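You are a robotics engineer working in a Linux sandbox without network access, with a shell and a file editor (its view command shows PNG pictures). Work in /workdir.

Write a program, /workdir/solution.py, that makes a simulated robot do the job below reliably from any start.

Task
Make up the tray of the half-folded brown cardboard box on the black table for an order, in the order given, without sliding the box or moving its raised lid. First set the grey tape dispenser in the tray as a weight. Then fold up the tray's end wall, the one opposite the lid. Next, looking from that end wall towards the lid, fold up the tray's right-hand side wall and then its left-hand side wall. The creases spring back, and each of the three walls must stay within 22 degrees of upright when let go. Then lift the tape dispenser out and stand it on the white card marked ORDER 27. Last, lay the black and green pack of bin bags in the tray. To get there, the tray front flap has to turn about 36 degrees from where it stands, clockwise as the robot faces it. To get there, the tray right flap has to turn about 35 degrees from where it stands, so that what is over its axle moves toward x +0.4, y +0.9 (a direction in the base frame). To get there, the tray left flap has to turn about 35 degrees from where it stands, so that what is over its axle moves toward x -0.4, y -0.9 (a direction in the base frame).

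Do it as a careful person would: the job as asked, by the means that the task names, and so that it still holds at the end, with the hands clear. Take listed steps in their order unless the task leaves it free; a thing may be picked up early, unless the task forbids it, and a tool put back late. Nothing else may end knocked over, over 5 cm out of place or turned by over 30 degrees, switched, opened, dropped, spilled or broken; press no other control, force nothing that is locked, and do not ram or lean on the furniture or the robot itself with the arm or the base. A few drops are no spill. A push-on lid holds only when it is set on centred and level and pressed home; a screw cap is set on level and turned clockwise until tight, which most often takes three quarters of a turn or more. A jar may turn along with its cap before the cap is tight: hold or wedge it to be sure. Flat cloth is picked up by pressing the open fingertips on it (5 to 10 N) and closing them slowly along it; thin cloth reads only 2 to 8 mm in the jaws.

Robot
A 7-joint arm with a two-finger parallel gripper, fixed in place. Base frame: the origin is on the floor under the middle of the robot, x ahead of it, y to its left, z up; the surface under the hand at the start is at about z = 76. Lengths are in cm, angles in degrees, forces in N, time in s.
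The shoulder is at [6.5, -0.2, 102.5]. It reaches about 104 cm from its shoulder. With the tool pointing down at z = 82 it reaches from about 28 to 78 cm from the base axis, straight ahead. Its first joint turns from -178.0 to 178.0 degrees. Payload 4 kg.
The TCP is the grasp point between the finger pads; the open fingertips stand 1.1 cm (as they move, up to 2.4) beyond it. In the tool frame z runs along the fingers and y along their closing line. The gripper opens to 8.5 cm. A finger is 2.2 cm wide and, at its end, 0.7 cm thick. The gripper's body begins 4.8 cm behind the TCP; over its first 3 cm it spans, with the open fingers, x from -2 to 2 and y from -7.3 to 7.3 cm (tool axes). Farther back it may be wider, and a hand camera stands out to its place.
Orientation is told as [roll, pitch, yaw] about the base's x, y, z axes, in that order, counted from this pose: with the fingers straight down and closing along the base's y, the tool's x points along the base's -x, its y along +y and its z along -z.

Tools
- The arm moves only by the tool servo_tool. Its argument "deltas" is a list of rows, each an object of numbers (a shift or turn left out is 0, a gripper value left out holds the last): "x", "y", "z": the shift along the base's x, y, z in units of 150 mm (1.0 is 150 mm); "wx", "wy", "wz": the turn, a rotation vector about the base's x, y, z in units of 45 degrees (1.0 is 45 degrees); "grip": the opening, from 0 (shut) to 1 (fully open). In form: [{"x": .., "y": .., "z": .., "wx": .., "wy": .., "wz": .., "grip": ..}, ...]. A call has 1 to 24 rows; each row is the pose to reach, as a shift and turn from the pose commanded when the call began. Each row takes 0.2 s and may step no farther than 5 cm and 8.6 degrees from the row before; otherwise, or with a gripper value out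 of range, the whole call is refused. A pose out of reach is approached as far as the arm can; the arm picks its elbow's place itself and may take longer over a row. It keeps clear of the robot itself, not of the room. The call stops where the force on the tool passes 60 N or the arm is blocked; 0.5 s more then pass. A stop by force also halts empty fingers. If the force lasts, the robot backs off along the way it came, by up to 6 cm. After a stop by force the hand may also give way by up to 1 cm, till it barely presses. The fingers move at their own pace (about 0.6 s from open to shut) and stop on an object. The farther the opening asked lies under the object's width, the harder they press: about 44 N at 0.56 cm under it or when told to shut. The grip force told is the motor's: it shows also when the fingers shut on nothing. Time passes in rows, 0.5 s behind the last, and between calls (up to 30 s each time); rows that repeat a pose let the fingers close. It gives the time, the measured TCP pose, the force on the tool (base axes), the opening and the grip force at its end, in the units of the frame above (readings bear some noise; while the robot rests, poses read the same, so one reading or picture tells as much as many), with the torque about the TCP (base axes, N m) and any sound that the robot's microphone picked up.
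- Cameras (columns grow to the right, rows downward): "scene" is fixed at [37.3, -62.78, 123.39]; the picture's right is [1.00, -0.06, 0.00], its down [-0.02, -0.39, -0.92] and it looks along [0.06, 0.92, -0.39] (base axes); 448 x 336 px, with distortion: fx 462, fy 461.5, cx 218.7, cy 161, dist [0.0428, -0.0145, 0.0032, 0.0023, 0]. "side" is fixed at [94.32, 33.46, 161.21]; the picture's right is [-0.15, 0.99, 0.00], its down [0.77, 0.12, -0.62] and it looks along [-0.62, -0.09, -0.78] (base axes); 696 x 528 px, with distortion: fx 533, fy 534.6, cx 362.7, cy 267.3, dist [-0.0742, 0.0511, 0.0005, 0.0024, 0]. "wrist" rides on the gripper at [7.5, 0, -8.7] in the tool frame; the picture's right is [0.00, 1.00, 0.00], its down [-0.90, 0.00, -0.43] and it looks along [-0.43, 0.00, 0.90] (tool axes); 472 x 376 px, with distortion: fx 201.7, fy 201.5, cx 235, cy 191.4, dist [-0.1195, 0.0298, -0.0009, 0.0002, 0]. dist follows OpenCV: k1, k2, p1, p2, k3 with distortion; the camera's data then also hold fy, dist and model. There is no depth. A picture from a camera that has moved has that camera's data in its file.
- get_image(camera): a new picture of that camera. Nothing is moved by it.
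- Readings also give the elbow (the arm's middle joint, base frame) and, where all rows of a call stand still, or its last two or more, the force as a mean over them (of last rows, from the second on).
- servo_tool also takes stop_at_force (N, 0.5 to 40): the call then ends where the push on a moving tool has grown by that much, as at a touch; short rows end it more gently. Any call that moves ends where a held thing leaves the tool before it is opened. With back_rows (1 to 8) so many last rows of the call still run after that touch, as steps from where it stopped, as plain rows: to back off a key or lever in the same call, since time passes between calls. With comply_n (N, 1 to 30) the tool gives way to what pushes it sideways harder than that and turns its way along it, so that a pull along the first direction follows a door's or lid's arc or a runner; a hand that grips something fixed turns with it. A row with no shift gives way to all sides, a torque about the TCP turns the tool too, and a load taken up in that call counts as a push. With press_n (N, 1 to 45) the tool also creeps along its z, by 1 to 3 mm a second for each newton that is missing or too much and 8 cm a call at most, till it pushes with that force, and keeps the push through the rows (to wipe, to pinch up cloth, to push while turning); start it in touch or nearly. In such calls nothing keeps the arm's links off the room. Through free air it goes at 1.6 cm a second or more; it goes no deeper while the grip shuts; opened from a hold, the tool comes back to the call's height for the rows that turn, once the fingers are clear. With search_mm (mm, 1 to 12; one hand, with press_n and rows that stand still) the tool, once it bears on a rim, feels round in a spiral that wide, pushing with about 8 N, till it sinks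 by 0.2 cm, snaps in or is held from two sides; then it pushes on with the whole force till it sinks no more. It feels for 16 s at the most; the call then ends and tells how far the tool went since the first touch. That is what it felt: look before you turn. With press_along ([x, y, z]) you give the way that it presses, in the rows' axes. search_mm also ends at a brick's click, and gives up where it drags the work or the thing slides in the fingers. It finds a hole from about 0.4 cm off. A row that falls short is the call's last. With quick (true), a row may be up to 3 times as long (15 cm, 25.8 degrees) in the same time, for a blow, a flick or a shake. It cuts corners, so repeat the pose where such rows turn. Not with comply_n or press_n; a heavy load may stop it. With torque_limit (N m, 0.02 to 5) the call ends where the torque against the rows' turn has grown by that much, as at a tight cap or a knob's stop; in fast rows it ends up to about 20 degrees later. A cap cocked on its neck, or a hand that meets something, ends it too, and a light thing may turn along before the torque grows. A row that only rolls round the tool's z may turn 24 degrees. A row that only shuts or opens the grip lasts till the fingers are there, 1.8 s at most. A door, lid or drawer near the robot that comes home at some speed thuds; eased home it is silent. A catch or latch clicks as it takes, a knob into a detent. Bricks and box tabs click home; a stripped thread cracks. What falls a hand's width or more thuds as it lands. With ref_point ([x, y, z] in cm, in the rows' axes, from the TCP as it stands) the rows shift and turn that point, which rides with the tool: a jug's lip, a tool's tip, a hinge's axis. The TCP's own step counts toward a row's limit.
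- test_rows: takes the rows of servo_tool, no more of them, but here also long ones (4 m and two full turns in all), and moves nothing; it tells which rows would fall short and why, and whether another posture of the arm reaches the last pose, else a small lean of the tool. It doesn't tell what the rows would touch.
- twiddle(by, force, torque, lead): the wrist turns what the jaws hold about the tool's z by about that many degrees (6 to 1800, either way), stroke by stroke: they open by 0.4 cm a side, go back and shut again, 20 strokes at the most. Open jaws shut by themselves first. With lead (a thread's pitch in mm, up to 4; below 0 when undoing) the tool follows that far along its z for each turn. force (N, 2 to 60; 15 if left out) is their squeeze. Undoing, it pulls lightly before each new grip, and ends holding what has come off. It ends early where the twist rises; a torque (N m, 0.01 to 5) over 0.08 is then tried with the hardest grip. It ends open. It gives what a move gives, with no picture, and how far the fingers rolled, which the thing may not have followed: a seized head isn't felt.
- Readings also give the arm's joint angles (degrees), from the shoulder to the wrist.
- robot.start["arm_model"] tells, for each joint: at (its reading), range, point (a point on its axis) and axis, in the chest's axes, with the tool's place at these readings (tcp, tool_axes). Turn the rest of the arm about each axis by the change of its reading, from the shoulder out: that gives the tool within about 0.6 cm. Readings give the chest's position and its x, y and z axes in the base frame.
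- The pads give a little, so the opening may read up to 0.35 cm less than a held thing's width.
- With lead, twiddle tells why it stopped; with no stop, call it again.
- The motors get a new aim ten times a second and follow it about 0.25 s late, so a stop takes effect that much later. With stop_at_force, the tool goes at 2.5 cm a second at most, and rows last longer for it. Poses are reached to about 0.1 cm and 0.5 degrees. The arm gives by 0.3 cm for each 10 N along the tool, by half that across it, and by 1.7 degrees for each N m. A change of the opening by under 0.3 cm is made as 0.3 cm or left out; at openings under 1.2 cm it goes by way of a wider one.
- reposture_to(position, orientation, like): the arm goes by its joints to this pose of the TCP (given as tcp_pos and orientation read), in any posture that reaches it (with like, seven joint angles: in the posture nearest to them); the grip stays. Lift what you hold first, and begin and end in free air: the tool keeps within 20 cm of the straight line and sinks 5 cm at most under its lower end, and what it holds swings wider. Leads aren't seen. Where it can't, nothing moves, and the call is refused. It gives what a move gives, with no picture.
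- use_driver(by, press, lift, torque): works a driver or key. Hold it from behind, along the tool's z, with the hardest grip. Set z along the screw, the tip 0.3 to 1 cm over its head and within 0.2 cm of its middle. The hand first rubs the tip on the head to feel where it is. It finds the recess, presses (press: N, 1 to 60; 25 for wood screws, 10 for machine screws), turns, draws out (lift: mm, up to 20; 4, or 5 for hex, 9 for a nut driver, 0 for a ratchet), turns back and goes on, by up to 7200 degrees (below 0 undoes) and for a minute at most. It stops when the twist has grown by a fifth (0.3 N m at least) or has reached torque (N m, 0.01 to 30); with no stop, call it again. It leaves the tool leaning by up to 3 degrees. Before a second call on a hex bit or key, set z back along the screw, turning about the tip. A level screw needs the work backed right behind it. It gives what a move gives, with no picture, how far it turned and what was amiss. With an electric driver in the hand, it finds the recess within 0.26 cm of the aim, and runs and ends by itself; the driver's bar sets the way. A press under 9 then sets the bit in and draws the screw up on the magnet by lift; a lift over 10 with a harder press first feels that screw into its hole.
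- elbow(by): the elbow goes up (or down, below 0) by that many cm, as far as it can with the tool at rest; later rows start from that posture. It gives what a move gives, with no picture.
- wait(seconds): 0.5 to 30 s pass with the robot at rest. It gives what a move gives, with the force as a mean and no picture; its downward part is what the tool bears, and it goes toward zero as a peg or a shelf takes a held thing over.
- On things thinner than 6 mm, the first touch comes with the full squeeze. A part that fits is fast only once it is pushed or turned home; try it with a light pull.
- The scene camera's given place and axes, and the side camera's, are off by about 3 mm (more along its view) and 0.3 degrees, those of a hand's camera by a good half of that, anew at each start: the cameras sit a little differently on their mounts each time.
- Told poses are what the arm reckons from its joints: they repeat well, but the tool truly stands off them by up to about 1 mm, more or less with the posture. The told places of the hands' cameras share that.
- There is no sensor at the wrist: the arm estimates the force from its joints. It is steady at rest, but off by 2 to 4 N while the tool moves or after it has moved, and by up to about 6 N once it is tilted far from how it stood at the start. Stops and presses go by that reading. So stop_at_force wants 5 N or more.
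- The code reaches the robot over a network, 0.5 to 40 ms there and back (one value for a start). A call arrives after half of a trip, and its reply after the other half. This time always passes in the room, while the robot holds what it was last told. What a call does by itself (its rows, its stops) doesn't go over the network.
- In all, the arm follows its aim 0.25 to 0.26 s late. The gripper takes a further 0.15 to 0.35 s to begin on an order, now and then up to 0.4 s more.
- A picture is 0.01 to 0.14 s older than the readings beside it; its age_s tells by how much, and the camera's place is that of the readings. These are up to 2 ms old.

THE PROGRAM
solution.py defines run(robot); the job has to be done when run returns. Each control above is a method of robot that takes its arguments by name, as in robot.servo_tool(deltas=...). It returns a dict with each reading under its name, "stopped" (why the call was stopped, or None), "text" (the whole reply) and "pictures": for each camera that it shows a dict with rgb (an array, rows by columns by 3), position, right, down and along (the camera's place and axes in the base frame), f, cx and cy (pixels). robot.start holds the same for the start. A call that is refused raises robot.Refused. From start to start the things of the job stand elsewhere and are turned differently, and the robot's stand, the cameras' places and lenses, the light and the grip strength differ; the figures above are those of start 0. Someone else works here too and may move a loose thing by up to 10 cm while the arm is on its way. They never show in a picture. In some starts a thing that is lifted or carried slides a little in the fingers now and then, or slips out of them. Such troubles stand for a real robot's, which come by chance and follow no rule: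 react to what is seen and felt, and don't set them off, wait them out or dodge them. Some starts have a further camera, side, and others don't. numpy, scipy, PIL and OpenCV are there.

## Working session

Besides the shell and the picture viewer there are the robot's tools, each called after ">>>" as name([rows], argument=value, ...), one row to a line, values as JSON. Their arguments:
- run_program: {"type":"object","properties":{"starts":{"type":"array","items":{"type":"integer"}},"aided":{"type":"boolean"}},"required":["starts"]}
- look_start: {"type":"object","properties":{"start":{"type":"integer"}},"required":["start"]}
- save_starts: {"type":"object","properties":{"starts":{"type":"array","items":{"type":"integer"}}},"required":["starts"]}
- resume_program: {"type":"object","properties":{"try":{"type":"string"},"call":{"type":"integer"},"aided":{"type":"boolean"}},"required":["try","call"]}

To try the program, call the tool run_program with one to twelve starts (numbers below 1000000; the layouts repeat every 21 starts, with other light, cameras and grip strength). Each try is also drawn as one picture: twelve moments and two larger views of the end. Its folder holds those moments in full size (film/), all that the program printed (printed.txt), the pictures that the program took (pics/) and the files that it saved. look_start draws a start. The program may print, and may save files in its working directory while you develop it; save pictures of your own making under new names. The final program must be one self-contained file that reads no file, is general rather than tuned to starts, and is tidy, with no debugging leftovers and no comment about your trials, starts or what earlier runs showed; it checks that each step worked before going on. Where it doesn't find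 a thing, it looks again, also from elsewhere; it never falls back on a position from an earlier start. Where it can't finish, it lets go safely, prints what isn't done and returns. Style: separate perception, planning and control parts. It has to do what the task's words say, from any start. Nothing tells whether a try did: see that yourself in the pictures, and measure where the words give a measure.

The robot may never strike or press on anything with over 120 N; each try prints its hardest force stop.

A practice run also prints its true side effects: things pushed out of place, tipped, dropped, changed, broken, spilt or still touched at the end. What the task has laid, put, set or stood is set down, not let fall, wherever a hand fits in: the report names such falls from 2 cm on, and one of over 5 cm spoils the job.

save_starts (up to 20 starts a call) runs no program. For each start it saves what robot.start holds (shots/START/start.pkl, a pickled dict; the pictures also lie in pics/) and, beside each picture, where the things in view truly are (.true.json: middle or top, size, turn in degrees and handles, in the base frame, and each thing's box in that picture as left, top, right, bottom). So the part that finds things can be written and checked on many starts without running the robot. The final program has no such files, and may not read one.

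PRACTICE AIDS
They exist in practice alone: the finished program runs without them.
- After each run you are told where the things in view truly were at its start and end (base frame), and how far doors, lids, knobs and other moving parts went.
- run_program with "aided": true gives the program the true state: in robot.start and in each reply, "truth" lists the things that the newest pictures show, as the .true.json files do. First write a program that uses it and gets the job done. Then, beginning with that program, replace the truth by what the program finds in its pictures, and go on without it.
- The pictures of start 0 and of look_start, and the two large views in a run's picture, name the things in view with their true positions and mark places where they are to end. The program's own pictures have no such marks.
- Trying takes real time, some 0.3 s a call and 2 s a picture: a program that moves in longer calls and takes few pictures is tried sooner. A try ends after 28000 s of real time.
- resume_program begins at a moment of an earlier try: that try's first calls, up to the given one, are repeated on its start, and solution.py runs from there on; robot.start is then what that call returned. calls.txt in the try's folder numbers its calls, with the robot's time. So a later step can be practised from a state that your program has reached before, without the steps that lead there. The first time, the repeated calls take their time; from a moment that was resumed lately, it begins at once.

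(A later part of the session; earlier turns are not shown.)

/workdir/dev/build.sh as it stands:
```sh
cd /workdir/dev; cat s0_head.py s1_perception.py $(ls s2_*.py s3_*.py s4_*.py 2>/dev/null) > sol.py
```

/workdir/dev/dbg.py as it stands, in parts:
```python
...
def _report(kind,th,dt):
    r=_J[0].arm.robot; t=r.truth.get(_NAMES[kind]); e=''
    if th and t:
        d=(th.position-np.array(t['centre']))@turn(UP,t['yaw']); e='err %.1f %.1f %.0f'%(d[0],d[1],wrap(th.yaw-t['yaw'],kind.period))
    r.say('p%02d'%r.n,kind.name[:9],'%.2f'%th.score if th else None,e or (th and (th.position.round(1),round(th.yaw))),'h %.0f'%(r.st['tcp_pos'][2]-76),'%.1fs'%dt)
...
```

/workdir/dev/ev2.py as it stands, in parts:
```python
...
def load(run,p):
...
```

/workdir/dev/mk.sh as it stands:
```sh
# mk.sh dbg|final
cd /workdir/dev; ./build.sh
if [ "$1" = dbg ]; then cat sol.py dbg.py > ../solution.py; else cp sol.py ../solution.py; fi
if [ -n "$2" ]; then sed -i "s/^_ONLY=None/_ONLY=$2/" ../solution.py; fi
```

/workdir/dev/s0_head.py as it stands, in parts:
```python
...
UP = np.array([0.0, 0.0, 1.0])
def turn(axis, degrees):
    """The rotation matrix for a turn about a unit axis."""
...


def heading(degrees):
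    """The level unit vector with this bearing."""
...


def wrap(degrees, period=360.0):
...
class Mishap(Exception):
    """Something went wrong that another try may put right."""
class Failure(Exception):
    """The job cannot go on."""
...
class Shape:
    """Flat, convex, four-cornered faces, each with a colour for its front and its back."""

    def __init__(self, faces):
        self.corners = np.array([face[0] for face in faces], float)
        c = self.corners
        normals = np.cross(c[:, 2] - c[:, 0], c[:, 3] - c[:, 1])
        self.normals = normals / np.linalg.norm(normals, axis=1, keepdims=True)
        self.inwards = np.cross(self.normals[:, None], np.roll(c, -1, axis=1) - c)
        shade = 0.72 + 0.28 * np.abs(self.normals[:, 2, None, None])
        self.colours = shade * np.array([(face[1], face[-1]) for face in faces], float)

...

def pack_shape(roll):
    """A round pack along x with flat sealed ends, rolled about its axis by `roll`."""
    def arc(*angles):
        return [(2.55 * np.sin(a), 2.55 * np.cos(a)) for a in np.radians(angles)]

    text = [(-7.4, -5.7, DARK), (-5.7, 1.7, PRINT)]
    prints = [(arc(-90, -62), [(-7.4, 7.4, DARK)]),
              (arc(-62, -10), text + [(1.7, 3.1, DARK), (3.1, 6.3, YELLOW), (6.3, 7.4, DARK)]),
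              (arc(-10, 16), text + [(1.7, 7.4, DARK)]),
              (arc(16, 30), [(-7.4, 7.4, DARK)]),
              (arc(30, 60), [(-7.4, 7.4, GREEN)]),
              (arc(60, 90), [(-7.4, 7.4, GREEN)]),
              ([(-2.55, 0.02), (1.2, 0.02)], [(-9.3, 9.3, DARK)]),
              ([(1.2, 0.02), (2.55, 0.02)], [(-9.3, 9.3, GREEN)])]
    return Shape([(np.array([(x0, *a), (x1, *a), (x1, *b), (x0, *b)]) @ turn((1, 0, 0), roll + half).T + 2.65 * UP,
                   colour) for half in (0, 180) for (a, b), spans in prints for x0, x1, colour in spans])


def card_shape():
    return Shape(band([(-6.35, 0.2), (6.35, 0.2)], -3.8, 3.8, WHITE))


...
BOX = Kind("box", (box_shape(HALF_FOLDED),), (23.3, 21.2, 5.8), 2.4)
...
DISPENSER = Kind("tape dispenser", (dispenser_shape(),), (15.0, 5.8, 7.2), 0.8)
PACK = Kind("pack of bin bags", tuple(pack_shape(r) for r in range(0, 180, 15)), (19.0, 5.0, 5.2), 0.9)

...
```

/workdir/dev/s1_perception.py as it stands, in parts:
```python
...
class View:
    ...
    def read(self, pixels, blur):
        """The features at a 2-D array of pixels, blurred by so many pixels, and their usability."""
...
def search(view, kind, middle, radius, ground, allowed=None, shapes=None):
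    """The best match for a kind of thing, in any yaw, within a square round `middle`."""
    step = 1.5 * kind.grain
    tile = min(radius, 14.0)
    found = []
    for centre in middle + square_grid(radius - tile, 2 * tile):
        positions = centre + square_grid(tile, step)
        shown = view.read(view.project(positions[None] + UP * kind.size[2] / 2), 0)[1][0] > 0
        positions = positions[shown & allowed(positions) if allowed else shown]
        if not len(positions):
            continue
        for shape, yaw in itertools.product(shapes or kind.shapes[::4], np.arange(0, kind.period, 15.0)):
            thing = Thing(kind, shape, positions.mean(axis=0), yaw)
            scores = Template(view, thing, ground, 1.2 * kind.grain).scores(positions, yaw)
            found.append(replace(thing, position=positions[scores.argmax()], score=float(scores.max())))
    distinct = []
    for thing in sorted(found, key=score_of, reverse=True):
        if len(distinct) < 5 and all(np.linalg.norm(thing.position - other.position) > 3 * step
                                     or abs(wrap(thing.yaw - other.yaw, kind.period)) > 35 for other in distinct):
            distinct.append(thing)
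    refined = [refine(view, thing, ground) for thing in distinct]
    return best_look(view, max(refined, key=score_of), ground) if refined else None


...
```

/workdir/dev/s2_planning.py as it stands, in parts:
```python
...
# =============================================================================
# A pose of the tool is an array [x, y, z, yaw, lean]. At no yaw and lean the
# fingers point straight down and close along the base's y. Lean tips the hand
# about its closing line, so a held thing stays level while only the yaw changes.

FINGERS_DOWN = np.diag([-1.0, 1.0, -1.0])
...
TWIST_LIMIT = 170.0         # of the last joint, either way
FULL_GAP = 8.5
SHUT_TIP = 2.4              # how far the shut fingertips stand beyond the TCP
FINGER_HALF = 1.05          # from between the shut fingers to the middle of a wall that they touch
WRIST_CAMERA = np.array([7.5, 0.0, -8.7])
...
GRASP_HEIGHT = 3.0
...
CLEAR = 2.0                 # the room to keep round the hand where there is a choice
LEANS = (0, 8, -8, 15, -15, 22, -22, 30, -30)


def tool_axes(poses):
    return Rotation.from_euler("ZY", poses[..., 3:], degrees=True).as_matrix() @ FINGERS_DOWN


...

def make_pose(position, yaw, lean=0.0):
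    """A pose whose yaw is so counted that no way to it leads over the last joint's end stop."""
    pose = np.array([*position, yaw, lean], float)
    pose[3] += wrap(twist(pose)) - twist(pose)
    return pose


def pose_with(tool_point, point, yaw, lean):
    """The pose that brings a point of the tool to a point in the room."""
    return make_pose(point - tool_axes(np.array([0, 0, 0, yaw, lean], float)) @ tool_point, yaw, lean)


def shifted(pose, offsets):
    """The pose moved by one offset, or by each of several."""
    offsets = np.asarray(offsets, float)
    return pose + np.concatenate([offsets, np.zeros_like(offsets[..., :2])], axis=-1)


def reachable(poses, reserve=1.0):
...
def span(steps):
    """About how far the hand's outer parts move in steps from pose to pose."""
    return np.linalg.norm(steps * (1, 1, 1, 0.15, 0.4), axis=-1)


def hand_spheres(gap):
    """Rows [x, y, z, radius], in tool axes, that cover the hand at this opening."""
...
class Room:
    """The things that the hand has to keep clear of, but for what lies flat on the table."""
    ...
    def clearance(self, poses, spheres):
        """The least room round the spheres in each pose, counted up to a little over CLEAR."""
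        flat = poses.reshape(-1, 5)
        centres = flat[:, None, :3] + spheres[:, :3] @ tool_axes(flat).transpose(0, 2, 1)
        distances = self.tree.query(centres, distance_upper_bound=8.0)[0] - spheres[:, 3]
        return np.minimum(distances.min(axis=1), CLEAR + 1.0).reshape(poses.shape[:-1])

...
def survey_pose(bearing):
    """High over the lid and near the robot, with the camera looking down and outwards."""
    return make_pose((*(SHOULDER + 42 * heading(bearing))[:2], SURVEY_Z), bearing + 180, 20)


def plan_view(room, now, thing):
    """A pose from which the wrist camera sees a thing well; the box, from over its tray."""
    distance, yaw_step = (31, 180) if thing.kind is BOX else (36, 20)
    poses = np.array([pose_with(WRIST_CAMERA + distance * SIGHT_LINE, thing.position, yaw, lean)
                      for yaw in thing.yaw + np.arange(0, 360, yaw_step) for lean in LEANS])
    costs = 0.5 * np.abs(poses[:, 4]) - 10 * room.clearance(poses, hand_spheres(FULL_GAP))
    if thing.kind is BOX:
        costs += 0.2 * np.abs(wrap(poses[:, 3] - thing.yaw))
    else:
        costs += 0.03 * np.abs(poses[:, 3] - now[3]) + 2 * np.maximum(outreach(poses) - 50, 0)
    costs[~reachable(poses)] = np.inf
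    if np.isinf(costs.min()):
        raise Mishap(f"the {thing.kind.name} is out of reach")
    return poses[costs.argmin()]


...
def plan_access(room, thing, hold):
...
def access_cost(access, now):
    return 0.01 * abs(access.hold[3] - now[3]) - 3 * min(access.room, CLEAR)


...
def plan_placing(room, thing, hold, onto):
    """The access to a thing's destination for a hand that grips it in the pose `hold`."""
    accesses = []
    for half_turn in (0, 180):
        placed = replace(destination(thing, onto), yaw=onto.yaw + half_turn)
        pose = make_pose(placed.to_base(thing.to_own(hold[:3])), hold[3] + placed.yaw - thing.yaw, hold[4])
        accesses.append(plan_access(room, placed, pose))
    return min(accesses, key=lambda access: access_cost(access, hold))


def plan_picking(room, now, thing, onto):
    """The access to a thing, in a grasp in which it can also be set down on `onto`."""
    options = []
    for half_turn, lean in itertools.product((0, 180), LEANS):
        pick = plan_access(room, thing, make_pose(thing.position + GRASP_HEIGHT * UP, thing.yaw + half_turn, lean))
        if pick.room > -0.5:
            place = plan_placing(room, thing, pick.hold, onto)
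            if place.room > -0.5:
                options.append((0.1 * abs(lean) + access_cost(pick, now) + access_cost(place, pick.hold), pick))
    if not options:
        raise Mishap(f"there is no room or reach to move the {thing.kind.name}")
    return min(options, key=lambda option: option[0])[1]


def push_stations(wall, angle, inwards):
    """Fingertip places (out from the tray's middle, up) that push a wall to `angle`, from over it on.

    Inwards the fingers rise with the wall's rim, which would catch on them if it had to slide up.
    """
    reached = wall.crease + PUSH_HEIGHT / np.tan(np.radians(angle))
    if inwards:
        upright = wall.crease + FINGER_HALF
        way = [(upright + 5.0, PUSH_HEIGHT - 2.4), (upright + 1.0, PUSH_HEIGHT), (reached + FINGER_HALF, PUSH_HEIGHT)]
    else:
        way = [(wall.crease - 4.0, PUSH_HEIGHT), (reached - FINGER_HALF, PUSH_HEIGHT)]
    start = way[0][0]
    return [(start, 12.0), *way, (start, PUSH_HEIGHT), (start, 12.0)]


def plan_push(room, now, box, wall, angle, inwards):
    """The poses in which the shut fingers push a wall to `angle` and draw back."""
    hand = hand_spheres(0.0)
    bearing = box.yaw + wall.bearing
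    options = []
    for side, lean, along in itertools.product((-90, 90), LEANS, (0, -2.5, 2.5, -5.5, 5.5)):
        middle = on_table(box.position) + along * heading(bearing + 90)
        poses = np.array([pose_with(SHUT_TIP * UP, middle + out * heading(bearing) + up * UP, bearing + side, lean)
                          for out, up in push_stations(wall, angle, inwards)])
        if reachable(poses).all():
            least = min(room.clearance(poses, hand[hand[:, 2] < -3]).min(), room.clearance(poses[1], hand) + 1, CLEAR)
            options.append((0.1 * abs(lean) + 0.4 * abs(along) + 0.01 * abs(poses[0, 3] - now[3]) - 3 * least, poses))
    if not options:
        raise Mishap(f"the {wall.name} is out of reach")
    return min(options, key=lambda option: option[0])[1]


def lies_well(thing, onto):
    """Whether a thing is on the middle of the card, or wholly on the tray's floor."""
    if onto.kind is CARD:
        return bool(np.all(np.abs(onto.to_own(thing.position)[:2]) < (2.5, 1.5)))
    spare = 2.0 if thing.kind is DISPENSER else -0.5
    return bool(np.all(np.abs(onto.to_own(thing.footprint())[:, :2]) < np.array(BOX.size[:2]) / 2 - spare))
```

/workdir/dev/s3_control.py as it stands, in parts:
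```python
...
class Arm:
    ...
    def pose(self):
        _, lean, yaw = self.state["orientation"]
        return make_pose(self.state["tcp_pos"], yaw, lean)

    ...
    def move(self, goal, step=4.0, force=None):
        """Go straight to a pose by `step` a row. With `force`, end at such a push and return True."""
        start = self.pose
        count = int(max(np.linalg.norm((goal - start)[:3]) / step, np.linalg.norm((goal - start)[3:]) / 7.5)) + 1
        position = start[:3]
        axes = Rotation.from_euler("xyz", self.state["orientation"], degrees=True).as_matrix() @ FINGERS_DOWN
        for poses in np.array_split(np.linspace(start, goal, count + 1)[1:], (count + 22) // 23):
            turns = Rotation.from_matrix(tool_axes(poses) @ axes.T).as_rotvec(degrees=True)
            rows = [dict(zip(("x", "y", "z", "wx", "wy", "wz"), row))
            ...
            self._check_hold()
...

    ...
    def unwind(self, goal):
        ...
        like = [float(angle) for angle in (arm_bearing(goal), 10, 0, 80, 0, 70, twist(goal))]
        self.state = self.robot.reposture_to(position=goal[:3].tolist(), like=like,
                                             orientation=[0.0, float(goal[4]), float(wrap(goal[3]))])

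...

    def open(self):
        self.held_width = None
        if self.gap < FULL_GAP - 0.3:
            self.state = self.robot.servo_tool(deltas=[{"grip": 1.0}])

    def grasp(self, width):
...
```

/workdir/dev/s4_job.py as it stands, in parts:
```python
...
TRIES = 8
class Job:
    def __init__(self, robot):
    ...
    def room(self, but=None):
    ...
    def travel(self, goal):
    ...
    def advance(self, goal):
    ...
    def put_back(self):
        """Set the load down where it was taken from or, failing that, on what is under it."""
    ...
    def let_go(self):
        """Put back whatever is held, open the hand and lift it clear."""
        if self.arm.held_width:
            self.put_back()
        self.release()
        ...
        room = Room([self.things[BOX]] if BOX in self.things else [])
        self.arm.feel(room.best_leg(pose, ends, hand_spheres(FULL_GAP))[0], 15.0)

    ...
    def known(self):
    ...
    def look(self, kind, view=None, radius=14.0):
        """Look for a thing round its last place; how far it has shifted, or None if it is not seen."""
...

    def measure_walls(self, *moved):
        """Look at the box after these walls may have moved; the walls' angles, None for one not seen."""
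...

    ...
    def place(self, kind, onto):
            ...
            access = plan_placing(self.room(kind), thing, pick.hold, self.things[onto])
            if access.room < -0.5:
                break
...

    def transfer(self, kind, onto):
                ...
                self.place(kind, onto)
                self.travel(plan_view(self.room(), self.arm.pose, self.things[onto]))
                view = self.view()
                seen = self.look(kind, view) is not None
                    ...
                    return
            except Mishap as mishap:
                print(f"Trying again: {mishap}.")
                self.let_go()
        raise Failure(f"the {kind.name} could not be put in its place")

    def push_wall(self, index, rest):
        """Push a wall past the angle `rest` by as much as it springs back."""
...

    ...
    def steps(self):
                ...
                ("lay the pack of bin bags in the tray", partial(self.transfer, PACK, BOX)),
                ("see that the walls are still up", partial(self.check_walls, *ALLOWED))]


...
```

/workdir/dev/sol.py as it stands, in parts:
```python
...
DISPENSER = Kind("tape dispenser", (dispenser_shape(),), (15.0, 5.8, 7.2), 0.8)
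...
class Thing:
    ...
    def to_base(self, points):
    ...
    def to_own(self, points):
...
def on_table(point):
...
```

```bash
cd /workdir/dev
python - <<'EOF'
s=open('s0_head.py').read()
s=s.replace('''    def __init__(self, faces):
''','''    def __init__(self, faces, roll=0.0):
        self.roll = roll    # how far the thing is turned over about its length
''')
old=s[s.index('    return Shape([(np.array([(x0, *a)'):s.index('def card_shape')]
new='''    faces = [(np.array([(x0, *a), (x1, *a), (x1, *b), (x0, *b)]) @ turn((1, 0, 0), roll + half).T + PACK_AXIS * UP,
              colour) for half in (0, 180) for (a, b), spans in prints for x0, x1, colour in spans]
    return Shape(faces, roll)


'''
s=s.replace(old,new)
s=s.replace('''def pack_shape(roll):''','''PACK_AXIS = 2.65    # its height


def pack_shape(roll):''')
s=s.replace("for r in range(0, 180, 15))","for r in range(-90, 90, 15))")
open('s0_head.py','w').write(s)

s=open('s1_perception.py').read()
s=s.replace("shapes or kind.shapes[::4]","shapes or kind.shapes[len(kind.shapes) // 6::4]")
open('s1_perception.py','w').write(s)

s=open('s2_planning.py').read()
s=s.replace('''# A pose of the tool is an array [x, y, z, yaw, lean]. At no yaw and lean the
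# fingers point straight down and close along the base's y. Lean tips the hand
# about its closing line, so a held thing stays level while only the yaw changes.
''','''# A pose of the tool is an array [x, y, z, yaw, roll, lean]. With all three angles
# at zero the fingers point straight down and close along the base's y. Lean tips
# the hand about its closing line and roll about the length of what it holds, so
# a held thing stays level while only the yaw changes.
''')
s=s.replace('Rotation.from_euler("ZY", poses[..., 3:]','Rotation.from_euler("ZXY", poses[..., 3:]')
s=s.replace('''def make_pose(position, yaw, lean=0.0):''','''def make_pose(position, yaw, roll=0.0, lean=0.0):''')
s=s.replace("pose = np.array([*position, yaw, lean], float)","pose = np.array([*position, yaw, roll, lean], float)")
old=s[s.index('def pose_with('):s.index('def shifted(')]
new='''def pose_with(tool_point, point, yaw, roll=0.0, lean=0.0):
    """The pose that brings a point of the tool to a point in the room."""
    return make_pose(point - tool_axes(np.array([*point, yaw, roll, lean])) @ tool_point, yaw, roll, lean)


'''
s=s.replace(old,new)
s=s.replace("np.zeros_like(offsets[..., :2])","np.zeros_like(offsets)")
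s=s.replace("(1, 1, 1, 0.15, 0.4)","(1, 1, 1, 0.15, 0.4, 0.4)")
s=s.replace("poses.reshape(-1, 5)","poses.reshape(-1, 6)")
s=s.replace("bearing + 180, 20)","bearing + 180, lean=20)")
s=s.replace("thing.position, yaw, lean)\n","thing.position, yaw, lean=lean)\n")
s=s.replace("0.5 * np.abs(poses[:, 4])","0.5 * np.abs(poses[:, 5])")
s=s.replace("hold[3] + placed.yaw - thing.yaw, hold[4])","hold[3] + placed.yaw - thing.yaw, *hold[4:])")
s=s.replace('''        pick = plan_access(room, thing, make_pose(thing.position + GRASP_HEIGHT * UP, thing.yaw + half_turn, lean))
''','''        hold = make_pose(thing.position + GRASP_HEIGHT * UP, thing.yaw + half_turn, lean=lean)
        pick = plan_access(room, thing, hold)
''')
s=s.replace('''        poses = np.array([pose_with(SHUT_TIP * UP, middle + out * heading(bearing) + up * UP, bearing + side, lean)
                          for out, up in push_stations(wall, angle, inwards)])''','''        tips = [middle + out * heading(bearing) + up * UP for out, up in push_stations(wall, angle, inwards)]
        poses = np.array([pose_with(SHUT_TIP * UP, tip, bearing + side, lean=lean) for tip in tips])''')
s=s.replace('''def lies_well(''','''def plan_righting(room, now, pack):
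    """The poses in which the hand comes down on a rolled pack, turns it back about its axis and leaves."""
    axis = pack.position + PACK_AXIS * UP
    options = []
    for half_turn, first, last in itertools.product((0, 180), ROLLS, ROLLS):
        stations = [(11.0, first, 0.0), (1.0, first, 0.0), (1.0, first, 0.4), (1.0, (first + last) / 2, 0.4),
                    (1.0, last, 0.4), (1.0, last, 0.1), (11.0, last, 0.1)]
        poses = np.array([pose_with(back * UP, axis + rise * UP, pack.yaw + half_turn, roll)
                          for back, roll, rise in stations])
        if reachable(poses).all() and room.clearance(poses, hand_spheres(NARROW_GAP)).min() > 0.5:
            left = pack.shape.roll + (first - last if half_turn else last - first)
            options.append((abs(left) + 0.1 * abs(first + last) + 0.01 * abs(poses[0, 3] - now[3]), poses))
    if not options:
        raise Mishap("there is no room to turn the pack")
    return min(options, key=lambda option: option[0])[1]


def lies_well(''')
s=s.replace('''FULL_GAP = 8.5
''','''FULL_GAP = 8.5
NARROW_GAP = 6.8            # with which the lower finger of a rolled hand stays off the ground
''')
s=s.replace('''LEANS = (0, 8, -8, 15, -15, 22, -22, 30, -30)
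''','''LEANS = (0, 8, -8, 15, -15, 22, -22, 30, -30)
ROLLS = (-24, -16, -8, 0, 8, 16, 24)
''')
open('s2_planning.py','w').write(s)

s=open('s3_control.py').read()
s=s.replace('''        _, lean, yaw = self.state["orientation"]
        return make_pose(self.state["tcp_pos"], yaw, lean)''','''        turned = Rotation.from_euler("xyz", self.state["orientation"], degrees=True)
        return make_pose(self.state["tcp_pos"], *turned.as_euler("ZXY", degrees=True))''')
s=s.replace('''        position = start[:3]
        axes = Rotation.from_euler("xyz", self.state["orientation"], degrees=True).as_matrix() @ FINGERS_DOWN
''','''        position, axes = start[:3], tool_axes(start)
''')
s=s.replace('''        self.state = self.robot.reposture_to(position=goal[:3].tolist(), like=like,
                                             orientation=[0.0, float(goal[4]), float(wrap(goal[3]))])''','''        orientation = Rotation.from_euler("ZXY", goal[3:], degrees=True).as_euler("xyz", degrees=True)
        self.state = self.robot.reposture_to(position=goal[:3].tolist(), orientation=orientation.tolist(), like=like)''')
s=s.replace('''    def open(self):
        self.held_width = None
        if self.gap < FULL_GAP - 0.3:
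            self.state = self.robot.servo_tool(deltas=[{"grip": 1.0}])''','''    def open(self, gap=FULL_GAP):
        self.held_width = None
        if abs(self.gap - gap) > 0.3:
            self.state = self.robot.servo_tool(deltas=[{"grip": gap / FULL_GAP}])''')
open('s3_control.py','w').write(s)

s=open('s4_job.py').read()
s=s.replace('''    def push_wall(self''','''    def roll_back(self):
        """Take hold of the pack where it lies and turn it about its axis, towards lying print up."""
        over, hold, *way, away = plan_righting(self.room(PACK), self.arm.pose, self.things[PACK])
        self.travel(over)
        self.arm.open(NARROW_GAP)
        self.advance(hold)
        self.arm.grasp(PACK.size[1])
        for pose in way:
            self.arm.move(pose, 1.0)
        self.arm.open(NARROW_GAP)
        self.arm.move(away, 1.5)
        self.arm.open()

    def right_pack(self):
        """See that the pack lies in the tray the right way up; after a fall it may have rolled over."""
        for _ in range(TRIES):
            if abs(self.things[PACK].shape.roll) < 20:
                return
            try:
                self.roll_back()
            except Mishap as mishap:
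                print(f"Trying again: {mishap}.")
                self.let_go()
            if not self.is_in_place(PACK, BOX):
                self.transfer(PACK, BOX)
        raise Failure("the pack of bin bags stays on its side")

    def push_wall(self''')
old=s[s.index('                self.travel(plan_view(self.room(), self.arm.pose, self.things[onto]))\n'):s.index('            except Mishap as mishap:\n                print(f"Trying again: {mishap}.")\n                self.let_go()\n        raise Failure(f"the {kind.name} could not')]
s=s.replace(old,'''                if self.is_in_place(kind, onto):
                    return
''')
s=s.replace('''    def measure_walls(''','''    def is_in_place(self, kind, onto):
        self.travel(plan_view(self.room(), self.arm.pose, self.things[onto]))
        view = self.view()
        seen = self.look(kind, view) is not None
        self.look(onto, view)
        return seen and lies_well(self.things[kind], self.things[onto])

    def measure_walls(''')
s=s.replace('''        if self.arm.held_width:
            self.put_back()''','''        if self.load and self.arm.held_width:
            self.put_back()''')
s=s.replace('''                ("see that the walls are still up"''','''                ("see that the pack lies the right way up", self.right_pack),
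                ("see that the walls are still up"''')
open('s4_job.py','w').write(s)
s=open('dbg.py').read()
s=s.replace("e='err %.1f %.1f %.0f'%(d[0],d[1],wrap(th.yaw-t['yaw'],kind.period))","e='err %.1f %.1f %.0f'%(d[0],d[1],wrap(th.yaw-t['yaw'],kind.period))+(' roll %d tilt %d'%(th.shape.roll,t['tilt']) if kind is PACK else '')")
open('dbg.py','w').write(s)
EOF
grep -n "\[4\]\|, 4\]\|\[\.\.\., 4" s2_planning.py s3_control.py s4_job.py; ./mk.sh dbg "[7,8,9]"; cat evp.py | head -30
```

```text
from ev2 import *
from common import load
np.set_printoptions(precision=1,suppress=True,linewidth=200)
for n in map(int,sys.argv[1:]):
    s,T=load(n); W={k:Thing(k,k.shapes[0],np.array([*T[nm]['centre'][:2],76.]),T[nm]['yaw']) for nm,k in K.values()}
    room=lambda but=None:Room([t for k,t in W.items() if k is not but])
    now=survey_pose(-10); t0=time.time()
    def go(g,sp=hand_spheres(8.5),rc=0,but=None):
        global now
        t=time.time(); p=plan_path(room(but),now,g,sp,rc); now=g
        if len(p)>1: print('    via',[np.r_[W[BOX].to_own(x[:3]),x[3:]] for x in p[:-1]],'%.1fs'%(time.time()-t))
    def transfer(k,o):
        global now
        v=plan_view(room(),now,W[o]); go(v); t=time.time(); a=plan_picking(room(k),now,W[k],W[o]); b=plan_placing(room(k),W[k],a.hold,W[o])
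        print(' ',k.name[:4],'view',v,'%.1fs'%(time.time()-t))
        for x in (a,b): print('     hold',x.hold,'room %.1f'%x.room,*[(y-x.hold)[:3] for y in (x.near,x.hover,x.lifted)])
        go(a.hover); now=a.lifted; go(b.lifted,loaded_spheres(W[k],a.hold),3,k); W[k]=destination(W[k],W[o]); now=b.hover
    print(n); transfer(DISPENSER,BOX)
    for i,w in enumerate(WALLS):
        go(plan_view(room(),now,W[BOX])); p=plan_push(room(),now,W[BOX],w,107,True); print('  fold',np.r_[W[BOX].to_own(p[3,:3]),p[3,3:]]); go(p[0]); A=list(W[BOX].angles); A[i]=88; W[BOX]=W[BOX].with_angles(A)
    transfer(DISPENSER,CARD); transfer(PACK,BOX)
```

>>> resume_program(try="014_start16", call=140, aided=true)

```text
start 16: the program ran to its end; ended at 454 s after 61 calls; force stops 0; side effects: bags tipped; picture: runs/016_start16/film.png
truly, at the start (base frame, cm): tape dispenser middle [75.0, 2.8, 79.6], turned 45.0 degrees; half-folded box middle [55.2, 26.9, 76.1], turned -25.0 degrees; tray front flap middle [43.1, 32.5, 78.4], turned to 54.0 degrees (shut 90.0, open 0.0); tray right flap middle [49.6, 16.0, 78.4], turned to 55.0 degrees (shut 90.0, open 0.0); tray left flap middle [59.9, 38.1, 78.4], turned to 55.0 degrees (shut 90.0, open 0.0); order card middle [31.1, 45.3, 76.1], turned 45.0 degrees; roll of bin bags middle [33.3, 65.7, 78.6], turned 45.0 degrees; tray right corner tab middle [39.5, 22.6, 79.8], turned to 81.0 degrees (shut 90.0, open 0.0); tray left corner tab middle [48.5, 42.1, 79.7], turned to 64.0 degrees (shut 90.0, open 0.0); box lid middle [5.4, 75.0, 106.5], turned to -0.0 degrees (shut 0.0, open 98.0); takeaway box middle [5.1, 74.7, 104.6], turned -138.0 degrees; box lid middle [5.2, 75.5, 100.1], turned to -0.0 degrees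 (shut 0.0, open 98.0)
truly, at the end (base frame, cm): tape dispenser middle [31.0, 45.3, 79.8], turned -135.0 degrees; half-folded box middle [55.2, 27.0, 76.1], turned -25.0 degrees; tray front flap middle [44.2, 32.1, 78.8], turned to 78.7 degrees (shut 90.0, open 0.0); tray right flap middle [50.3, 17.6, 78.9], turned to 90.2 degrees (shut 90.0, open 0.0); tray left flap middle [59.3, 36.9, 78.9], turned to 87.0 degrees (shut 90.0, open 0.0); order card middle [31.2, 45.3, 76.1], turned 45.0 degrees; roll of bin bags middle [30.5, 55.3, 78.5], turned 34.0 degrees; tray right corner tab middle [41.2, 23.1, 79.7], turned to 122.1 degrees (shut 90.0, open 0.0); tray left corner tab middle [49.4, 40.3, 79.8], turned to 117.1 degrees (shut 90.0, open 0.0); box lid middle [5.4, 75.0, 106.5], turned to -0.0 degrees (shut 0.0, open 98.0)
truly, parts that move: tray front flap turns from 90 (shut) to 0 (open) degrees: 54 at the start, 54 to 78.7 on the way, 78.7 at the end; tray right flap turns from 90 (shut) to 0 (open) degrees: 55 at the start, 55 to 90.2 on the way, 90.2 at the end; tray left flap turns from 90 (shut) to 0 (open) degrees: 55 at the start, 55 to 87 on the way, 87 at the end; tray right corner tab turns from 90 (shut) to 0 (open) degrees: 81 at the start, 81 to 122.1 on the way, 122.1 at the end; tray left corner tab turns from 90 (shut) to 0 (open) degrees: 64 at the start, 64 to 117.1 on the way, 117.1 at the end; box lid turns from 0 (shut) to 98 (open) degrees: -0 at the start, -0 to -0 on the way, -0 at the end; box lid turns from 0 (shut) to 98 (open) degrees: -0 at the start, -0 to -0 on the way, -0 at the end; box lid turns from 0 (shut) to 98 (open) degrees: -0 at the start, -0 to -0 on the way, -0 at the end
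Trying again: the thing slipped out of the fingers.
Trying again: there is no room or reach to move the pack of bin bags.
Trying again: there is no room or reach to move the pack of bin bags.
Trying again: there is no room or reach to move the pack of bin bags.
Trying again: there is no room or reach to move the pack of bin bags.
Trying again: there is no room or reach to move the pack of bin bags.
Trying again: there is no room or reach to move the pack of bin bags.
Trying again: there is no room or reach to move the pack of bin bags.
Stopped, because the pack of bin bags could not be put in its place.
Not done: lay the pack of bin bags in the tray; see that the pack lies the right way up; see that the walls are still up.
```

```bash
cd /workdir/dev; grep -v " box " ../runs/016_start16/log.txt | cut -c1-140 | sed -n 14,44p; python sheet.py ../runs 016_start16/p09 016_start16/p10 016_start16/p11
```

```text
[344.3 #9]   mv [54.3, 27.6, 96.3, -24.9, 0.0, 0.0] 4.0  j [29, 37, -2, 69, 1, 74, 125]
[349.9 #11]   mv [25.2, 60.4, 91.2, -129.0, 0.0, 0.0] 4.0  j [80, 51, 21, 52, -17, 79, -13]
[349.9 #12] p05 pack of b 0.81 err 0.1 -0.0 0 roll -75 tilt 65 h 15 1.1s
[356.1 #13]   mv [25.2, 60.5, 83.2, -130.7, 0.0, 0.0] 0.5 8.0 j [81, 56, 21, 59, -19, 68, -12]
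[356.1 #14] p06 pack of b 0.71 err 0.1 -0.1 0 roll -75 tilt 65 h 7 1.2s
[359.2 #15]   mv [25.2, 60.4, 83.2, -130.7, 0.0, 0.0] 0.5 8.0 j [81, 56, 21, 59, -19, 68, -12]
[361.5 #16]   mv [25.2, 60.4, 79.0, -130.7, 0.0, 0.0] 0.5 8.0 j [81, 59, 20, 61, -19, 63, -12]
[361.5 #17] p07 pack of b 0.66 err -0.0 0.1 -2 roll -75 tilt 65 h 3 1.4s
[366.6 #19] INHAND roll o [ 0.1 -0.1 -0.5] tilt 65 gap 5.37 at [25.2 60.4 87.5]
[366.6 #19]   mv [25.2, 60.4, 88.0, -130.7, 0.0, 0.0] 1.5  j [80, 53, 21, 55, -17, 75, -14]
[368.5 #20] INHAND roll o [ 3.  -2.8 -9.6] tilt 50 gap 0.0 at [30.6 55.1 78.5]
[368.5 #20] stop stopped in row 5: the held thing left the tool; the commanded pose is  [34.4, 53.41, 88.09] F [-0.2, 0.8, 1.9]
[368.5 #20]   mv [36.6, 51.7, 88.1, -167.8, 0.0, -0.1] 4.0  flaps [78.7, 90.2, 87.0, 122.1, 117.1] at [-30.   15.1  12. ] [-0.2, 0.8, 1.9]
[371.5 #22]   mv [34.4, 53.4, 90.1, -160.8, 0.2, -0.1] 0.5 15.0 j [75, 49, 28, 62, -22, 74, -30]
[375.9 #23]   mv [54.0, 27.8, 97.7, -25.0, 0.0, 0.0] 4.0  j [29, 37, -2, 67, 1, 76, 124]
[379.7 #25]   mv [25.0, 45.8, 99.0, 39.2, 0.0, -22.0] 4.0  j [62, 18, -18, 102, 26, 47, 126]
[379.7 #26] p09 pack of b 0.73 err -0.0 0.3 0 roll -60 tilt 56 h 23 1.1s
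[381.7 #27]   mv [20.3, 48.7, 99.0, 34.3, 0.0, -22.0] 4.0  j [71, 21, -17, 97, 30, 53, 112]
[381.7 #28] p10 pack of b 0.62 err -0.1 0.0 0 roll -75 tilt 56 h 23 0.9s
[384.4 #29]   mv [20.4, 48.7, 101.0, 34.3, -0.1, -22.3] 0.5 15.0 j [70, 20, -18, 94, 29, 56, 114]
[387.7 #30]   mv [53.9, 27.8, 97.8, -25.2, 0.0, 0.0] 4.0  j [29, 36, -2, 67, 1, 76, 124]
[392.1 #32]   mv [20.5, 48.5, 99.0, 34.3, 0.0, -22.0] 4.0  j [71, 21, -16, 97, 29, 52, 112]
[392.1 #33] p12 pack of b 0.62 err 0.0 -0.0 0 roll -75 tilt 56 h 23 1.0s
[395.7 #34]   mv [20.6, 48.4, 101.1, 34.1, 0.2, -22.1] 0.5 15.0 j [70, 20, -17, 95, 28, 55, 114]
[398.4 #35]   mv [54.0, 27.8, 97.7, -25.0, 0.0, 0.0] 4.0  j [30, 37, -1, 67, 0, 76, 125]
[402.6 #37]   mv [20.6, 48.5, 99.0, 34.3, 0.0, -22.0] 4.0  j [72, 20, -15, 97, 29, 52, 113]
[402.6 #38] p14 pack of b 0.71 err 0.1 0.2 0 roll -60 tilt 56 h 23 1.0s
[406.2 #39]   mv [20.6, 48.4, 101.1, 34.4, 0.3, -22.1] 0.5 15.0 j [71, 19, -16, 95, 28, 55, 115]
[408.8 #40]   mv [54.0, 27.9, 97.8, -24.9, 0.0, 0.0] 4.0  j [30, 37, 0, 67, 0, 77, 125]
[412.4 #42]   mv [20.5, 48.7, 99.0, 34.3, 0.0, -22.0] 4.0  j [73, 21, -15, 97, 30, 52, 112]
[412.4 #43] p16 pack of b 0.71 err -0.0 0.3 0 roll -60 tilt 56 h 23 1.0s
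```

View /workdir/view/a.png

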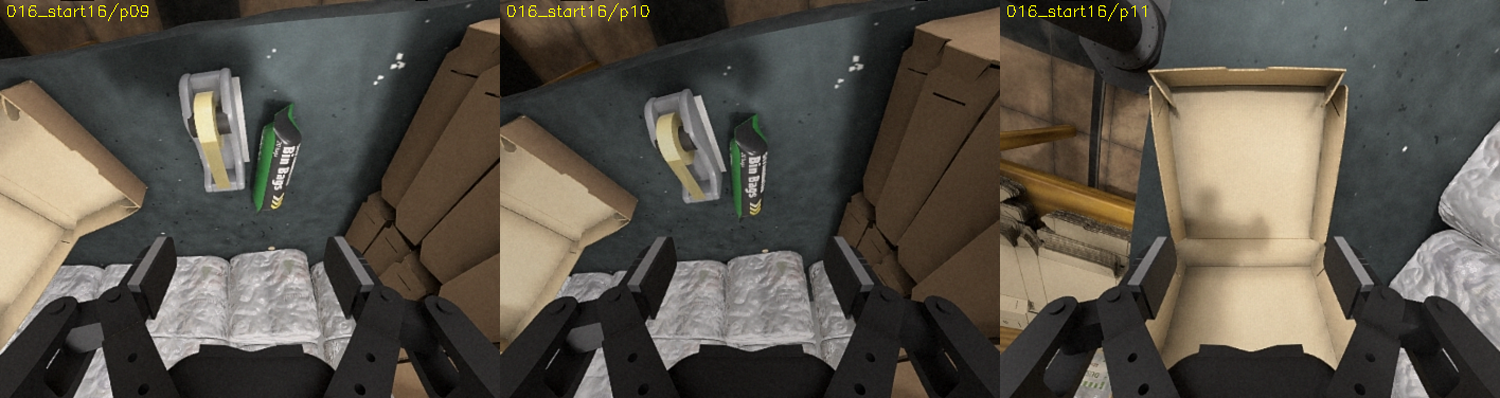

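```bash
cd /workdir/dev; python - <<'EOF'
s=open('s2_planning.py').read()
s=s.replace('''NARROW_GAP = 6.8            # with which the lower finger of a rolled hand stays off the ground
''','').replace("hand_spheres(NARROW_GAP)","hand_spheres(FULL_GAP)")
s=s.replace('''    return 0.01 * abs(access.hold[3] - now[3]) - 3 * min(access.room, CLEAR)''','''    return 0.01 * abs(access.hold[3] - now[3]) + 3 * max(CLEAR - access.room, 0.0)''')
old=s[s.index('def plan_picking('):s.index('def push_stations(')]
new='''def grasps(thing):
    """The poses in which a thing may be held, each after its cost, the plainest first.

    The pack, being round and light, may also be taken askew or off its middle.
    """
    rolls, offsets = (ROLLS, (0, -3, 3, -5.5, 5.5)) if thing.kind is PACK else ((0,), (0,))
    options = []
    for half_turn, lean, roll, along in itertools.product((0, 180), LEANS, rolls, offsets):
        short = GRASP_HEIGHT - PACK_AXIS + 0.03 * abs(roll)     # keeps the lower finger off the ground
        hold = pose_with(short * UP, thing.to_base((along, 0, PACK_AXIS)), thing.yaw + half_turn, roll, lean)
        options.append((0.1 * abs(lean) + 0.2 * abs(roll) + abs(along), hold))
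    return sorted(options, key=lambda option: option[0])


def plan_picking(room, now, thing, onto):
    """The access to a thing, in a grasp in which it can also be set down on `onto`."""
    best, least = None, np.inf
    for cost, hold in grasps(thing):
        if cost < least and room.clearance(hold, hand_spheres(FULL_GAP)) > TOUCHING:
            pick, place = plan_access(room, thing, hold), plan_placing(room, thing, hold, onto)
            cost += access_cost(pick, now) + access_cost(place, hold)
            if cost < least and min(pick.room, place.room) > TOUCHING:
                best, least = pick, cost
    if not best:
        raise Mishap(f"there is no room or reach to move the {thing.kind.name}")
    return best


'''
s=s.replace(old,new)
s=s.replace('''LEANS = (0, 8''','''TOUCHING = -0.5             # the room at which the hand would touch, as its spheres are generous
LEANS = (0, 8''')
s=s.replace("ROLLS = (-24, -16, -8, 0, 8, 16, 24)","ROLLS = (0, 12, -12, 24, -24)")
open('s2_planning.py','w').write(s)
s=open('s3_control.py').read()
s=s.replace('''    def open(self, gap=FULL_GAP):
        self.held_width = None
        if abs(self.gap - gap) > 0.3:
            self.state = self.robot.servo_tool(deltas=[{"grip": gap / FULL_GAP}])''','''    def open(self):
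        self.held_width = None
        if self.gap < FULL_GAP - 0.3:
            self.state = self.robot.servo_tool(deltas=[{"grip": 1.0}])''')
open('s3_control.py','w').write(s)
s=open('s4_job.py').read()
s=s.replace('''        self.arm.open(NARROW_GAP)
        self.advance(hold)''','''        self.advance(hold)''').replace('''        self.arm.open(NARROW_GAP)
        self.arm.move(away, 1.5)
        self.arm.open()
''','''        self.arm.open()
        self.arm.move(away, 1.5)
''')
s=s.replace("if access.room < -0.5:","if access.room < TOUCHING:")
open('s4_job.py','w').write(s)
EOF
./mk.sh dbg "[7,8,9]"; OMP_NUM_THREADS=1 python evp.py 0 9 | cut -c1-170; cat > evq.py <<'EOF'
from ev4 import *
np.set_printoptions(precision=1,suppress=True,linewidth=200)
d=load('016_start16','p12'); kn=known(d); now=make_pose(d['tcp'],34)
room=Room([t for k,t in kn.items() if k is not PACK]); D=kn[DISPENSER]
P=kn[PACK]; print(D.to_own(P.position))
for p in [P]+[replace(P,position=on_table(D.to_base((x,y,0))),yaw=D.yaw+a) for x,y,a in ((0,-8,0),(0,-7,0),(0,-6,0),(4,-5.6,0),(8,-5.6,0),(0,-9,20))]:
    t=time.time()
    try: a=plan_picking(room,now,p,kn[BOX]); print(D.to_own(p.position),p.to_own(a.hold[:3]),a.hold[3:],'%.1f'%a.room,'%.1fs'%(time.time()-t))
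    except Mishap as e: print(D.to_own(p.position),e,'%.1fs'%(time.time()-t))
EOF
OMP_NUM_THREADS=1 python evq.py
```

```text
0
  tape view [ 43.4  23.8  97.1 -25.    0.    0. ] 0.9s
     hold [  64.3   -0.7   79.  -135.     0.     0. ] room 1.9 [2.8 2.8 6.2] [ 4.8  0.8 14.2] [ 3.  -1.5  9. ]
     hold [  44.5   23.3   79.2 -205.     0.     0. ] room 3.0 [0.  0.  6.2] [ 0.   0.  14.2] [0. 0. 9.]
    via [array([ 10.8,  -1. ,  30.1, -52.5,   0. ,   0. ]), array([  27.4,   -6.3,   28.2, -107.5,    0. ,    0. ])] 0.3s
    via [array([  17.8,  -26.1,   12. , -152.5,    0. ,    0. ]), array([   2.1,  -19.3,   12.2, -187.5,    0. ,    0. ])] 1.9s
  fold [ -11.4    0.     6.6 -115.     0.     0. ]
  fold [  0.  -10.4   6.6 -25.    0.    0. ]
  fold [ -0.   10.4   6.6 -25.    0.    0. ]
  tape view [ 18.4  43.2 101.9 -35.    0.    0. ] 0.2s
     hold [ 44.5  23.3  79.2 -25.    0.    0. ] room 3.0 [0.  0.  6.2] [ 0.   0.  14.2] [0. 0. 9.]
     hold [20.5 41.7 79.2 45.   0.   0. ] room 3.0 [0.  0.  6.2] [ 0.   0.  14.2] [0. 0. 9.]
  pack view [ 43.4  23.8  97.1 -25.    0.    0. ] 0.6s
     hold [22.7 62.2 79.  45.   0.   0. ] room 3.0 [0.  0.  4.2] [ 0.   0.  12.2] [0. 0. 9.]
     hold [ 45.2  23.   79.2 -25.    0.    0. ] room 3.0 [0.  0.  4.2] [ 0.   0.  12.2] [0. 0. 9.]
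    via [array([-26.4,  22.2,  12.1,  10. ,   0. ,   0. ])] 0.2s
9
  tape view [ 61.1  27.4  97.1 -25.    0.    0. ] 1.0s
     hold [  81.9    2.8   79.  -135.     0.    15. ] room 1.8 [-4.  -4.   6.2] [-5.5 -5.5 13.9] [ 0. -3.  9.]
     hold [  62.1   26.9   79.2 -205.     0.    15. ] room 3.0 [-1.5  0.7  6.2] [-3.4  1.6 13.9] [0. 0. 9.]
    via [array([  8.2, -21. ,  19. , -80. ,   0. ,   7.5])] 0.1s
    via [array([  16.5,  -26.6,   12. , -135. ,    0. ,   15. ]), array([   1.8,  -18.5,   12.1, -170. ,    0. ,   15. ])] 1.5s
  fold [ -11.4    0.     6.6 -115.     0.     0. ]
  fold [  0.  -10.4   6.6 -25.    0.    0. ]
  fold [ -0.9  10.4   6.4 -25.    0.  -22. ]
  tape view [ 32.6  42.7 101.2  25.    0.   -8. ] 0.4s
     hold [ 62.2  26.9  79.2 -25.    0.    0. ] room 3.0 [0.  0.  6.2] [ 0.   0.  14.2] [0. 0. 9.]
     hold [  38.2   45.3   79.2 -135.     0.     0. ] room 3.0 [0.  0.  6.2] [ 0.   0.  14.2] [0. 0. 9.]
  pack view [ 61.1  27.4  97.1 -25.    0.    0. ] 1.8s
     hold [  40.4   65.7   79.  -135.     0.     8. ] room 3.0 [-0.4 -0.4  4.2] [-1.2 -1.2 12.1] [0. 0. 9.]
     hold [  62.9   26.6   79.2 -205.     0.     8. ] room 3.0 [-0.5  0.2  4.2] [-1.5  0.7 12.1] [0. 0. 9.]
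    via [array([ -26.4,   22.1,   12.1, -170. ,    0. ,    8. ])] 0.2s
[-6.7 -7.3  0. ]
[-6.7 -7.3  0. ] [5.5 0.  3. ] [34.3  0.   0. ] 2.3 5.0s
[ 0. -8.  0.] [0. 0. 3.] [45.  0.  0.] -0.5 10.8s
[ 0. -7.  0.] [-3.  -0.1  3.3] [ 45. -12.   0.] -0.1 6.8s
[-0. -6.  0.] [-0.1 -0.1  3.3] [ 45. -12.   8.] -0.5 5.1s
[ 4.  -5.6  0. ] [5.5 0.  3. ] [45.  0.  0.] 0.9 9.5s
[ 8.  -5.6  0. ] [ 0.  -0.1  3.3] [ 45. -12.   0.] 0.8 10.7s
[-0. -9.  0.] [0. 0. 3.] [-115.    0.    0.] 0.8 8.7s
```

```bash
cd /workdir/dev; python - <<'EOF'
s=open('s2_planning.py').read()
s=s.replace('''    return 0.01 * abs(access.hold[3] - now[3]) + 3 * max(CLEAR - access.room, 0.0)''','''    if access.room < TOUCHING:
        return np.inf
    return 0.01 * abs(access.hold[3] - now[3]) + 3 * max(CLEAR - access.room, 0.0) + 10 * max(0.8 - access.room, 0.0)''')
s=s.replace("0.2 * abs(roll) + abs(along), hold","0.2 * abs(roll) + 0.3 * along ** 2, hold")
old=s[s.index('        if cost < least and room.clearance(hold'):s.index('    if not best:')]
new='''        if cost >= least or room.clearance(hold, hand_spheres(FULL_GAP)) < TOUCHING:
            continue
        pick = plan_access(room, thing, hold)
        cost += access_cost(pick, now)
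        if cost < least:
            cost += access_cost(plan_placing(room, thing, hold, onto), hold)
        if cost < least:
            best, least = pick, cost
'''
s=s.replace(old,new)
open('s2_planning.py','w').write(s)
EOF
./mk.sh dbg "[7,8,9]"; OMP_NUM_THREADS=1 python evq.py;  OMP_NUM_THREADS=1 python evp.py 0 7 9 13 17| grep -A2 "view" | grep -v "^--" | cut -c1-70 | paste - - - | cut -c1-200; grep -n "" ../runs/016_start16/calls.txt | sed -n 18,26p
```

```text
[-6.7 -7.3  0. ]
[-6.7 -7.3  0. ] [5.5 0.  3. ] [34.3  0.   0. ] 2.3 2.7s
[ 0. -8.  0.] [-0.  -0.4  3.6] [ 45. -24.   0.] 0.8 4.1s
[ 0. -7.  0.] [-3.  -0.4  3.6] [ 45. -24.   0.] 1.1 2.5s
[-0. -6.  0.] [-3.  -0.4  3.6] [ 45. -24.   0.] 0.5 3.2s
[ 4.  -5.6  0. ] [5.5 0.  3. ] [45.  0.  0.] 0.9 3.3s
[ 8.  -5.6  0. ] [3. 0. 3.] [45.  0.  0.] 0.9 2.3s
[-0. -9.  0.] [0. 0. 3.] [-115.    0.    0.] 0.8 1.0s
  tape view [ 43.4  23.8  97.1 -25.    0.    0. ] 0.4s	     hold [  64.3   -0.7   79.  -135.     0.     0. ] room 1.9 [2.8 2.	     hold [  44.5   23.3   79.2 -205.     0.     0. ] room 3.0 [0.  0.
  tape view [ 18.4  43.2 101.9 -35.    0.    0. ] 0.1s	     hold [ 44.5  23.3  79.2 -25.    0.    0. ] room 3.0 [0.  0.  6.2]	     hold [20.5 41.7 79.2 45.   0.   0. ] room 3.0 [0.  0.  6.2] [ 0. 
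  pack view [ 43.4  23.8  97.1 -25.    0.    0. ] 0.3s	     hold [22.7 62.2 79.  45.   0.   0. ] room 3.0 [0.  0.  4.2] [ 0. 	     hold [ 45.2  23.   79.2 -25.    0.    0. ] room 3.0 [0.  0.  4.2]
  tape view [ 61.1  27.4  97.1 -25.    0.    0. ] 0.3s	     hold [  81.9    2.8   79.  -135.     0.    15. ] room 1.8 [-4.  -	     hold [  62.1   26.9   79.2 -205.     0.    15. ] room 3.0 [-1.5  
  tape view [ 32.6  42.7 101.2  25.    0.   -8. ] 0.3s	     hold [ 62.2  26.9  79.2 -25.    0.    0. ] room 3.0 [0.  0.  6.2]	     hold [  38.2   45.3   79.2 -135.     0.     0. ] room 3.0 [0.  0.
  pack view [ 61.1  27.4  97.1 -25.    0.    0. ] 0.2s	     hold [  40.4   65.7   79.  -135.     0.     8. ] room 3.0 [-0.4 -	     hold [  62.9   26.6   79.2 -205.     0.     8. ] room 3.0 [-0.5  
  tape view [ 61.1  27.4  97.1 -25.    0.    0. ] 0.3s	     hold [  81.9    2.8   79.  -135.     0.    15. ] room 1.8 [-4.  -	     hold [  62.1   26.9   79.2 -205.     0.    15. ] room 3.0 [-1.5  
  tape view [ 32.6  42.7 101.2  25.    0.   -8. ] 0.3s	     hold [ 62.2  26.9  79.2 -25.    0.    0. ] room 3.0 [0.  0.  6.2]	     hold [  38.2   45.3   79.2 -135.     0.     0. ] room 3.0 [0.  0.
  pack view [ 61.1  27.4  97.1 -25.    0.    0. ] 0.2s	     hold [  40.4   65.7   79.  -135.     0.     8. ] room 3.0 [-0.4 -	     hold [  62.9   26.6   79.2 -205.     0.     8. ] room 3.0 [-0.5  
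  tape view [ 47.   20.3  97.1 -25.    0.    0. ] 0.5s	     hold [  67.9   -4.2   79.  -135.     0.     0. ] room 1.9 [2.8 2.	     hold [  48.1   19.8   79.2 -205.     0.     0. ] room 3.0 [0.  0.
  tape view [ 21.9  39.7 101.9 -35.    0.    0. ] 0.3s	     hold [ 48.1  19.8  79.2 -25.    0.    0. ] room 3.0 [0.  0.  6.2]	     hold [  24.    38.2   79.2 -135.     0.     0. ] room 3.0 [0.  0.
  pack view [ 47.   20.3  97.1 -25.    0.    0. ] 0.3s	     hold [26.2 58.6 79.  45.   0.   0. ] room 3.0 [0.  0.  4.2] [ 0. 	     hold [ 48.8  19.5  79.2 -25.    0.    0. ] room 3.0 [0.  0.  4.2]
  tape view [ 39.9  27.4  97.1 -25.    0.    0. ] 0.5s	     hold [  60.8    2.9   79.  -135.     0.     0. ] room 1.9 [2.8 2.	     hold [  41.    26.9   79.2 -205.     0.     0. ] room 3.0 [0.  0.
  tape view [ 14.9  46.8 101.9 -35.    0.    0. ] 0.1s	     hold [ 41.   26.9  79.2 -25.    0.    0. ] room 3.0 [0.  0.  6.2]	     hold [17.  45.3 79.2 45.   0.   0. ] room 3.0 [0.  0.  6.2] [ 0. 
  pack view [ 39.9  27.4  97.1 -25.    0.    0. ] 0.3s	     hold [19.1 65.7 79.  45.   0.   0. ] room 3.0 [0.  0.  4.2] [ 0. 	     hold [ 41.7  26.6  79.2 -25.    0.    0. ] room 3.0 [0.  0.  4.2]
18:18 56.8 s get_image
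19:19 59.2 s servo_tool
20:20 61.2 s servo_tool
21:21 65.1 s servo_tool
22:22 66.7 s servo_tool
23:23 68.2 s servo_tool
24:24 68.2 s get_image
25:25 74.4 s servo_tool
26:26 75.4 s servo_tool
```

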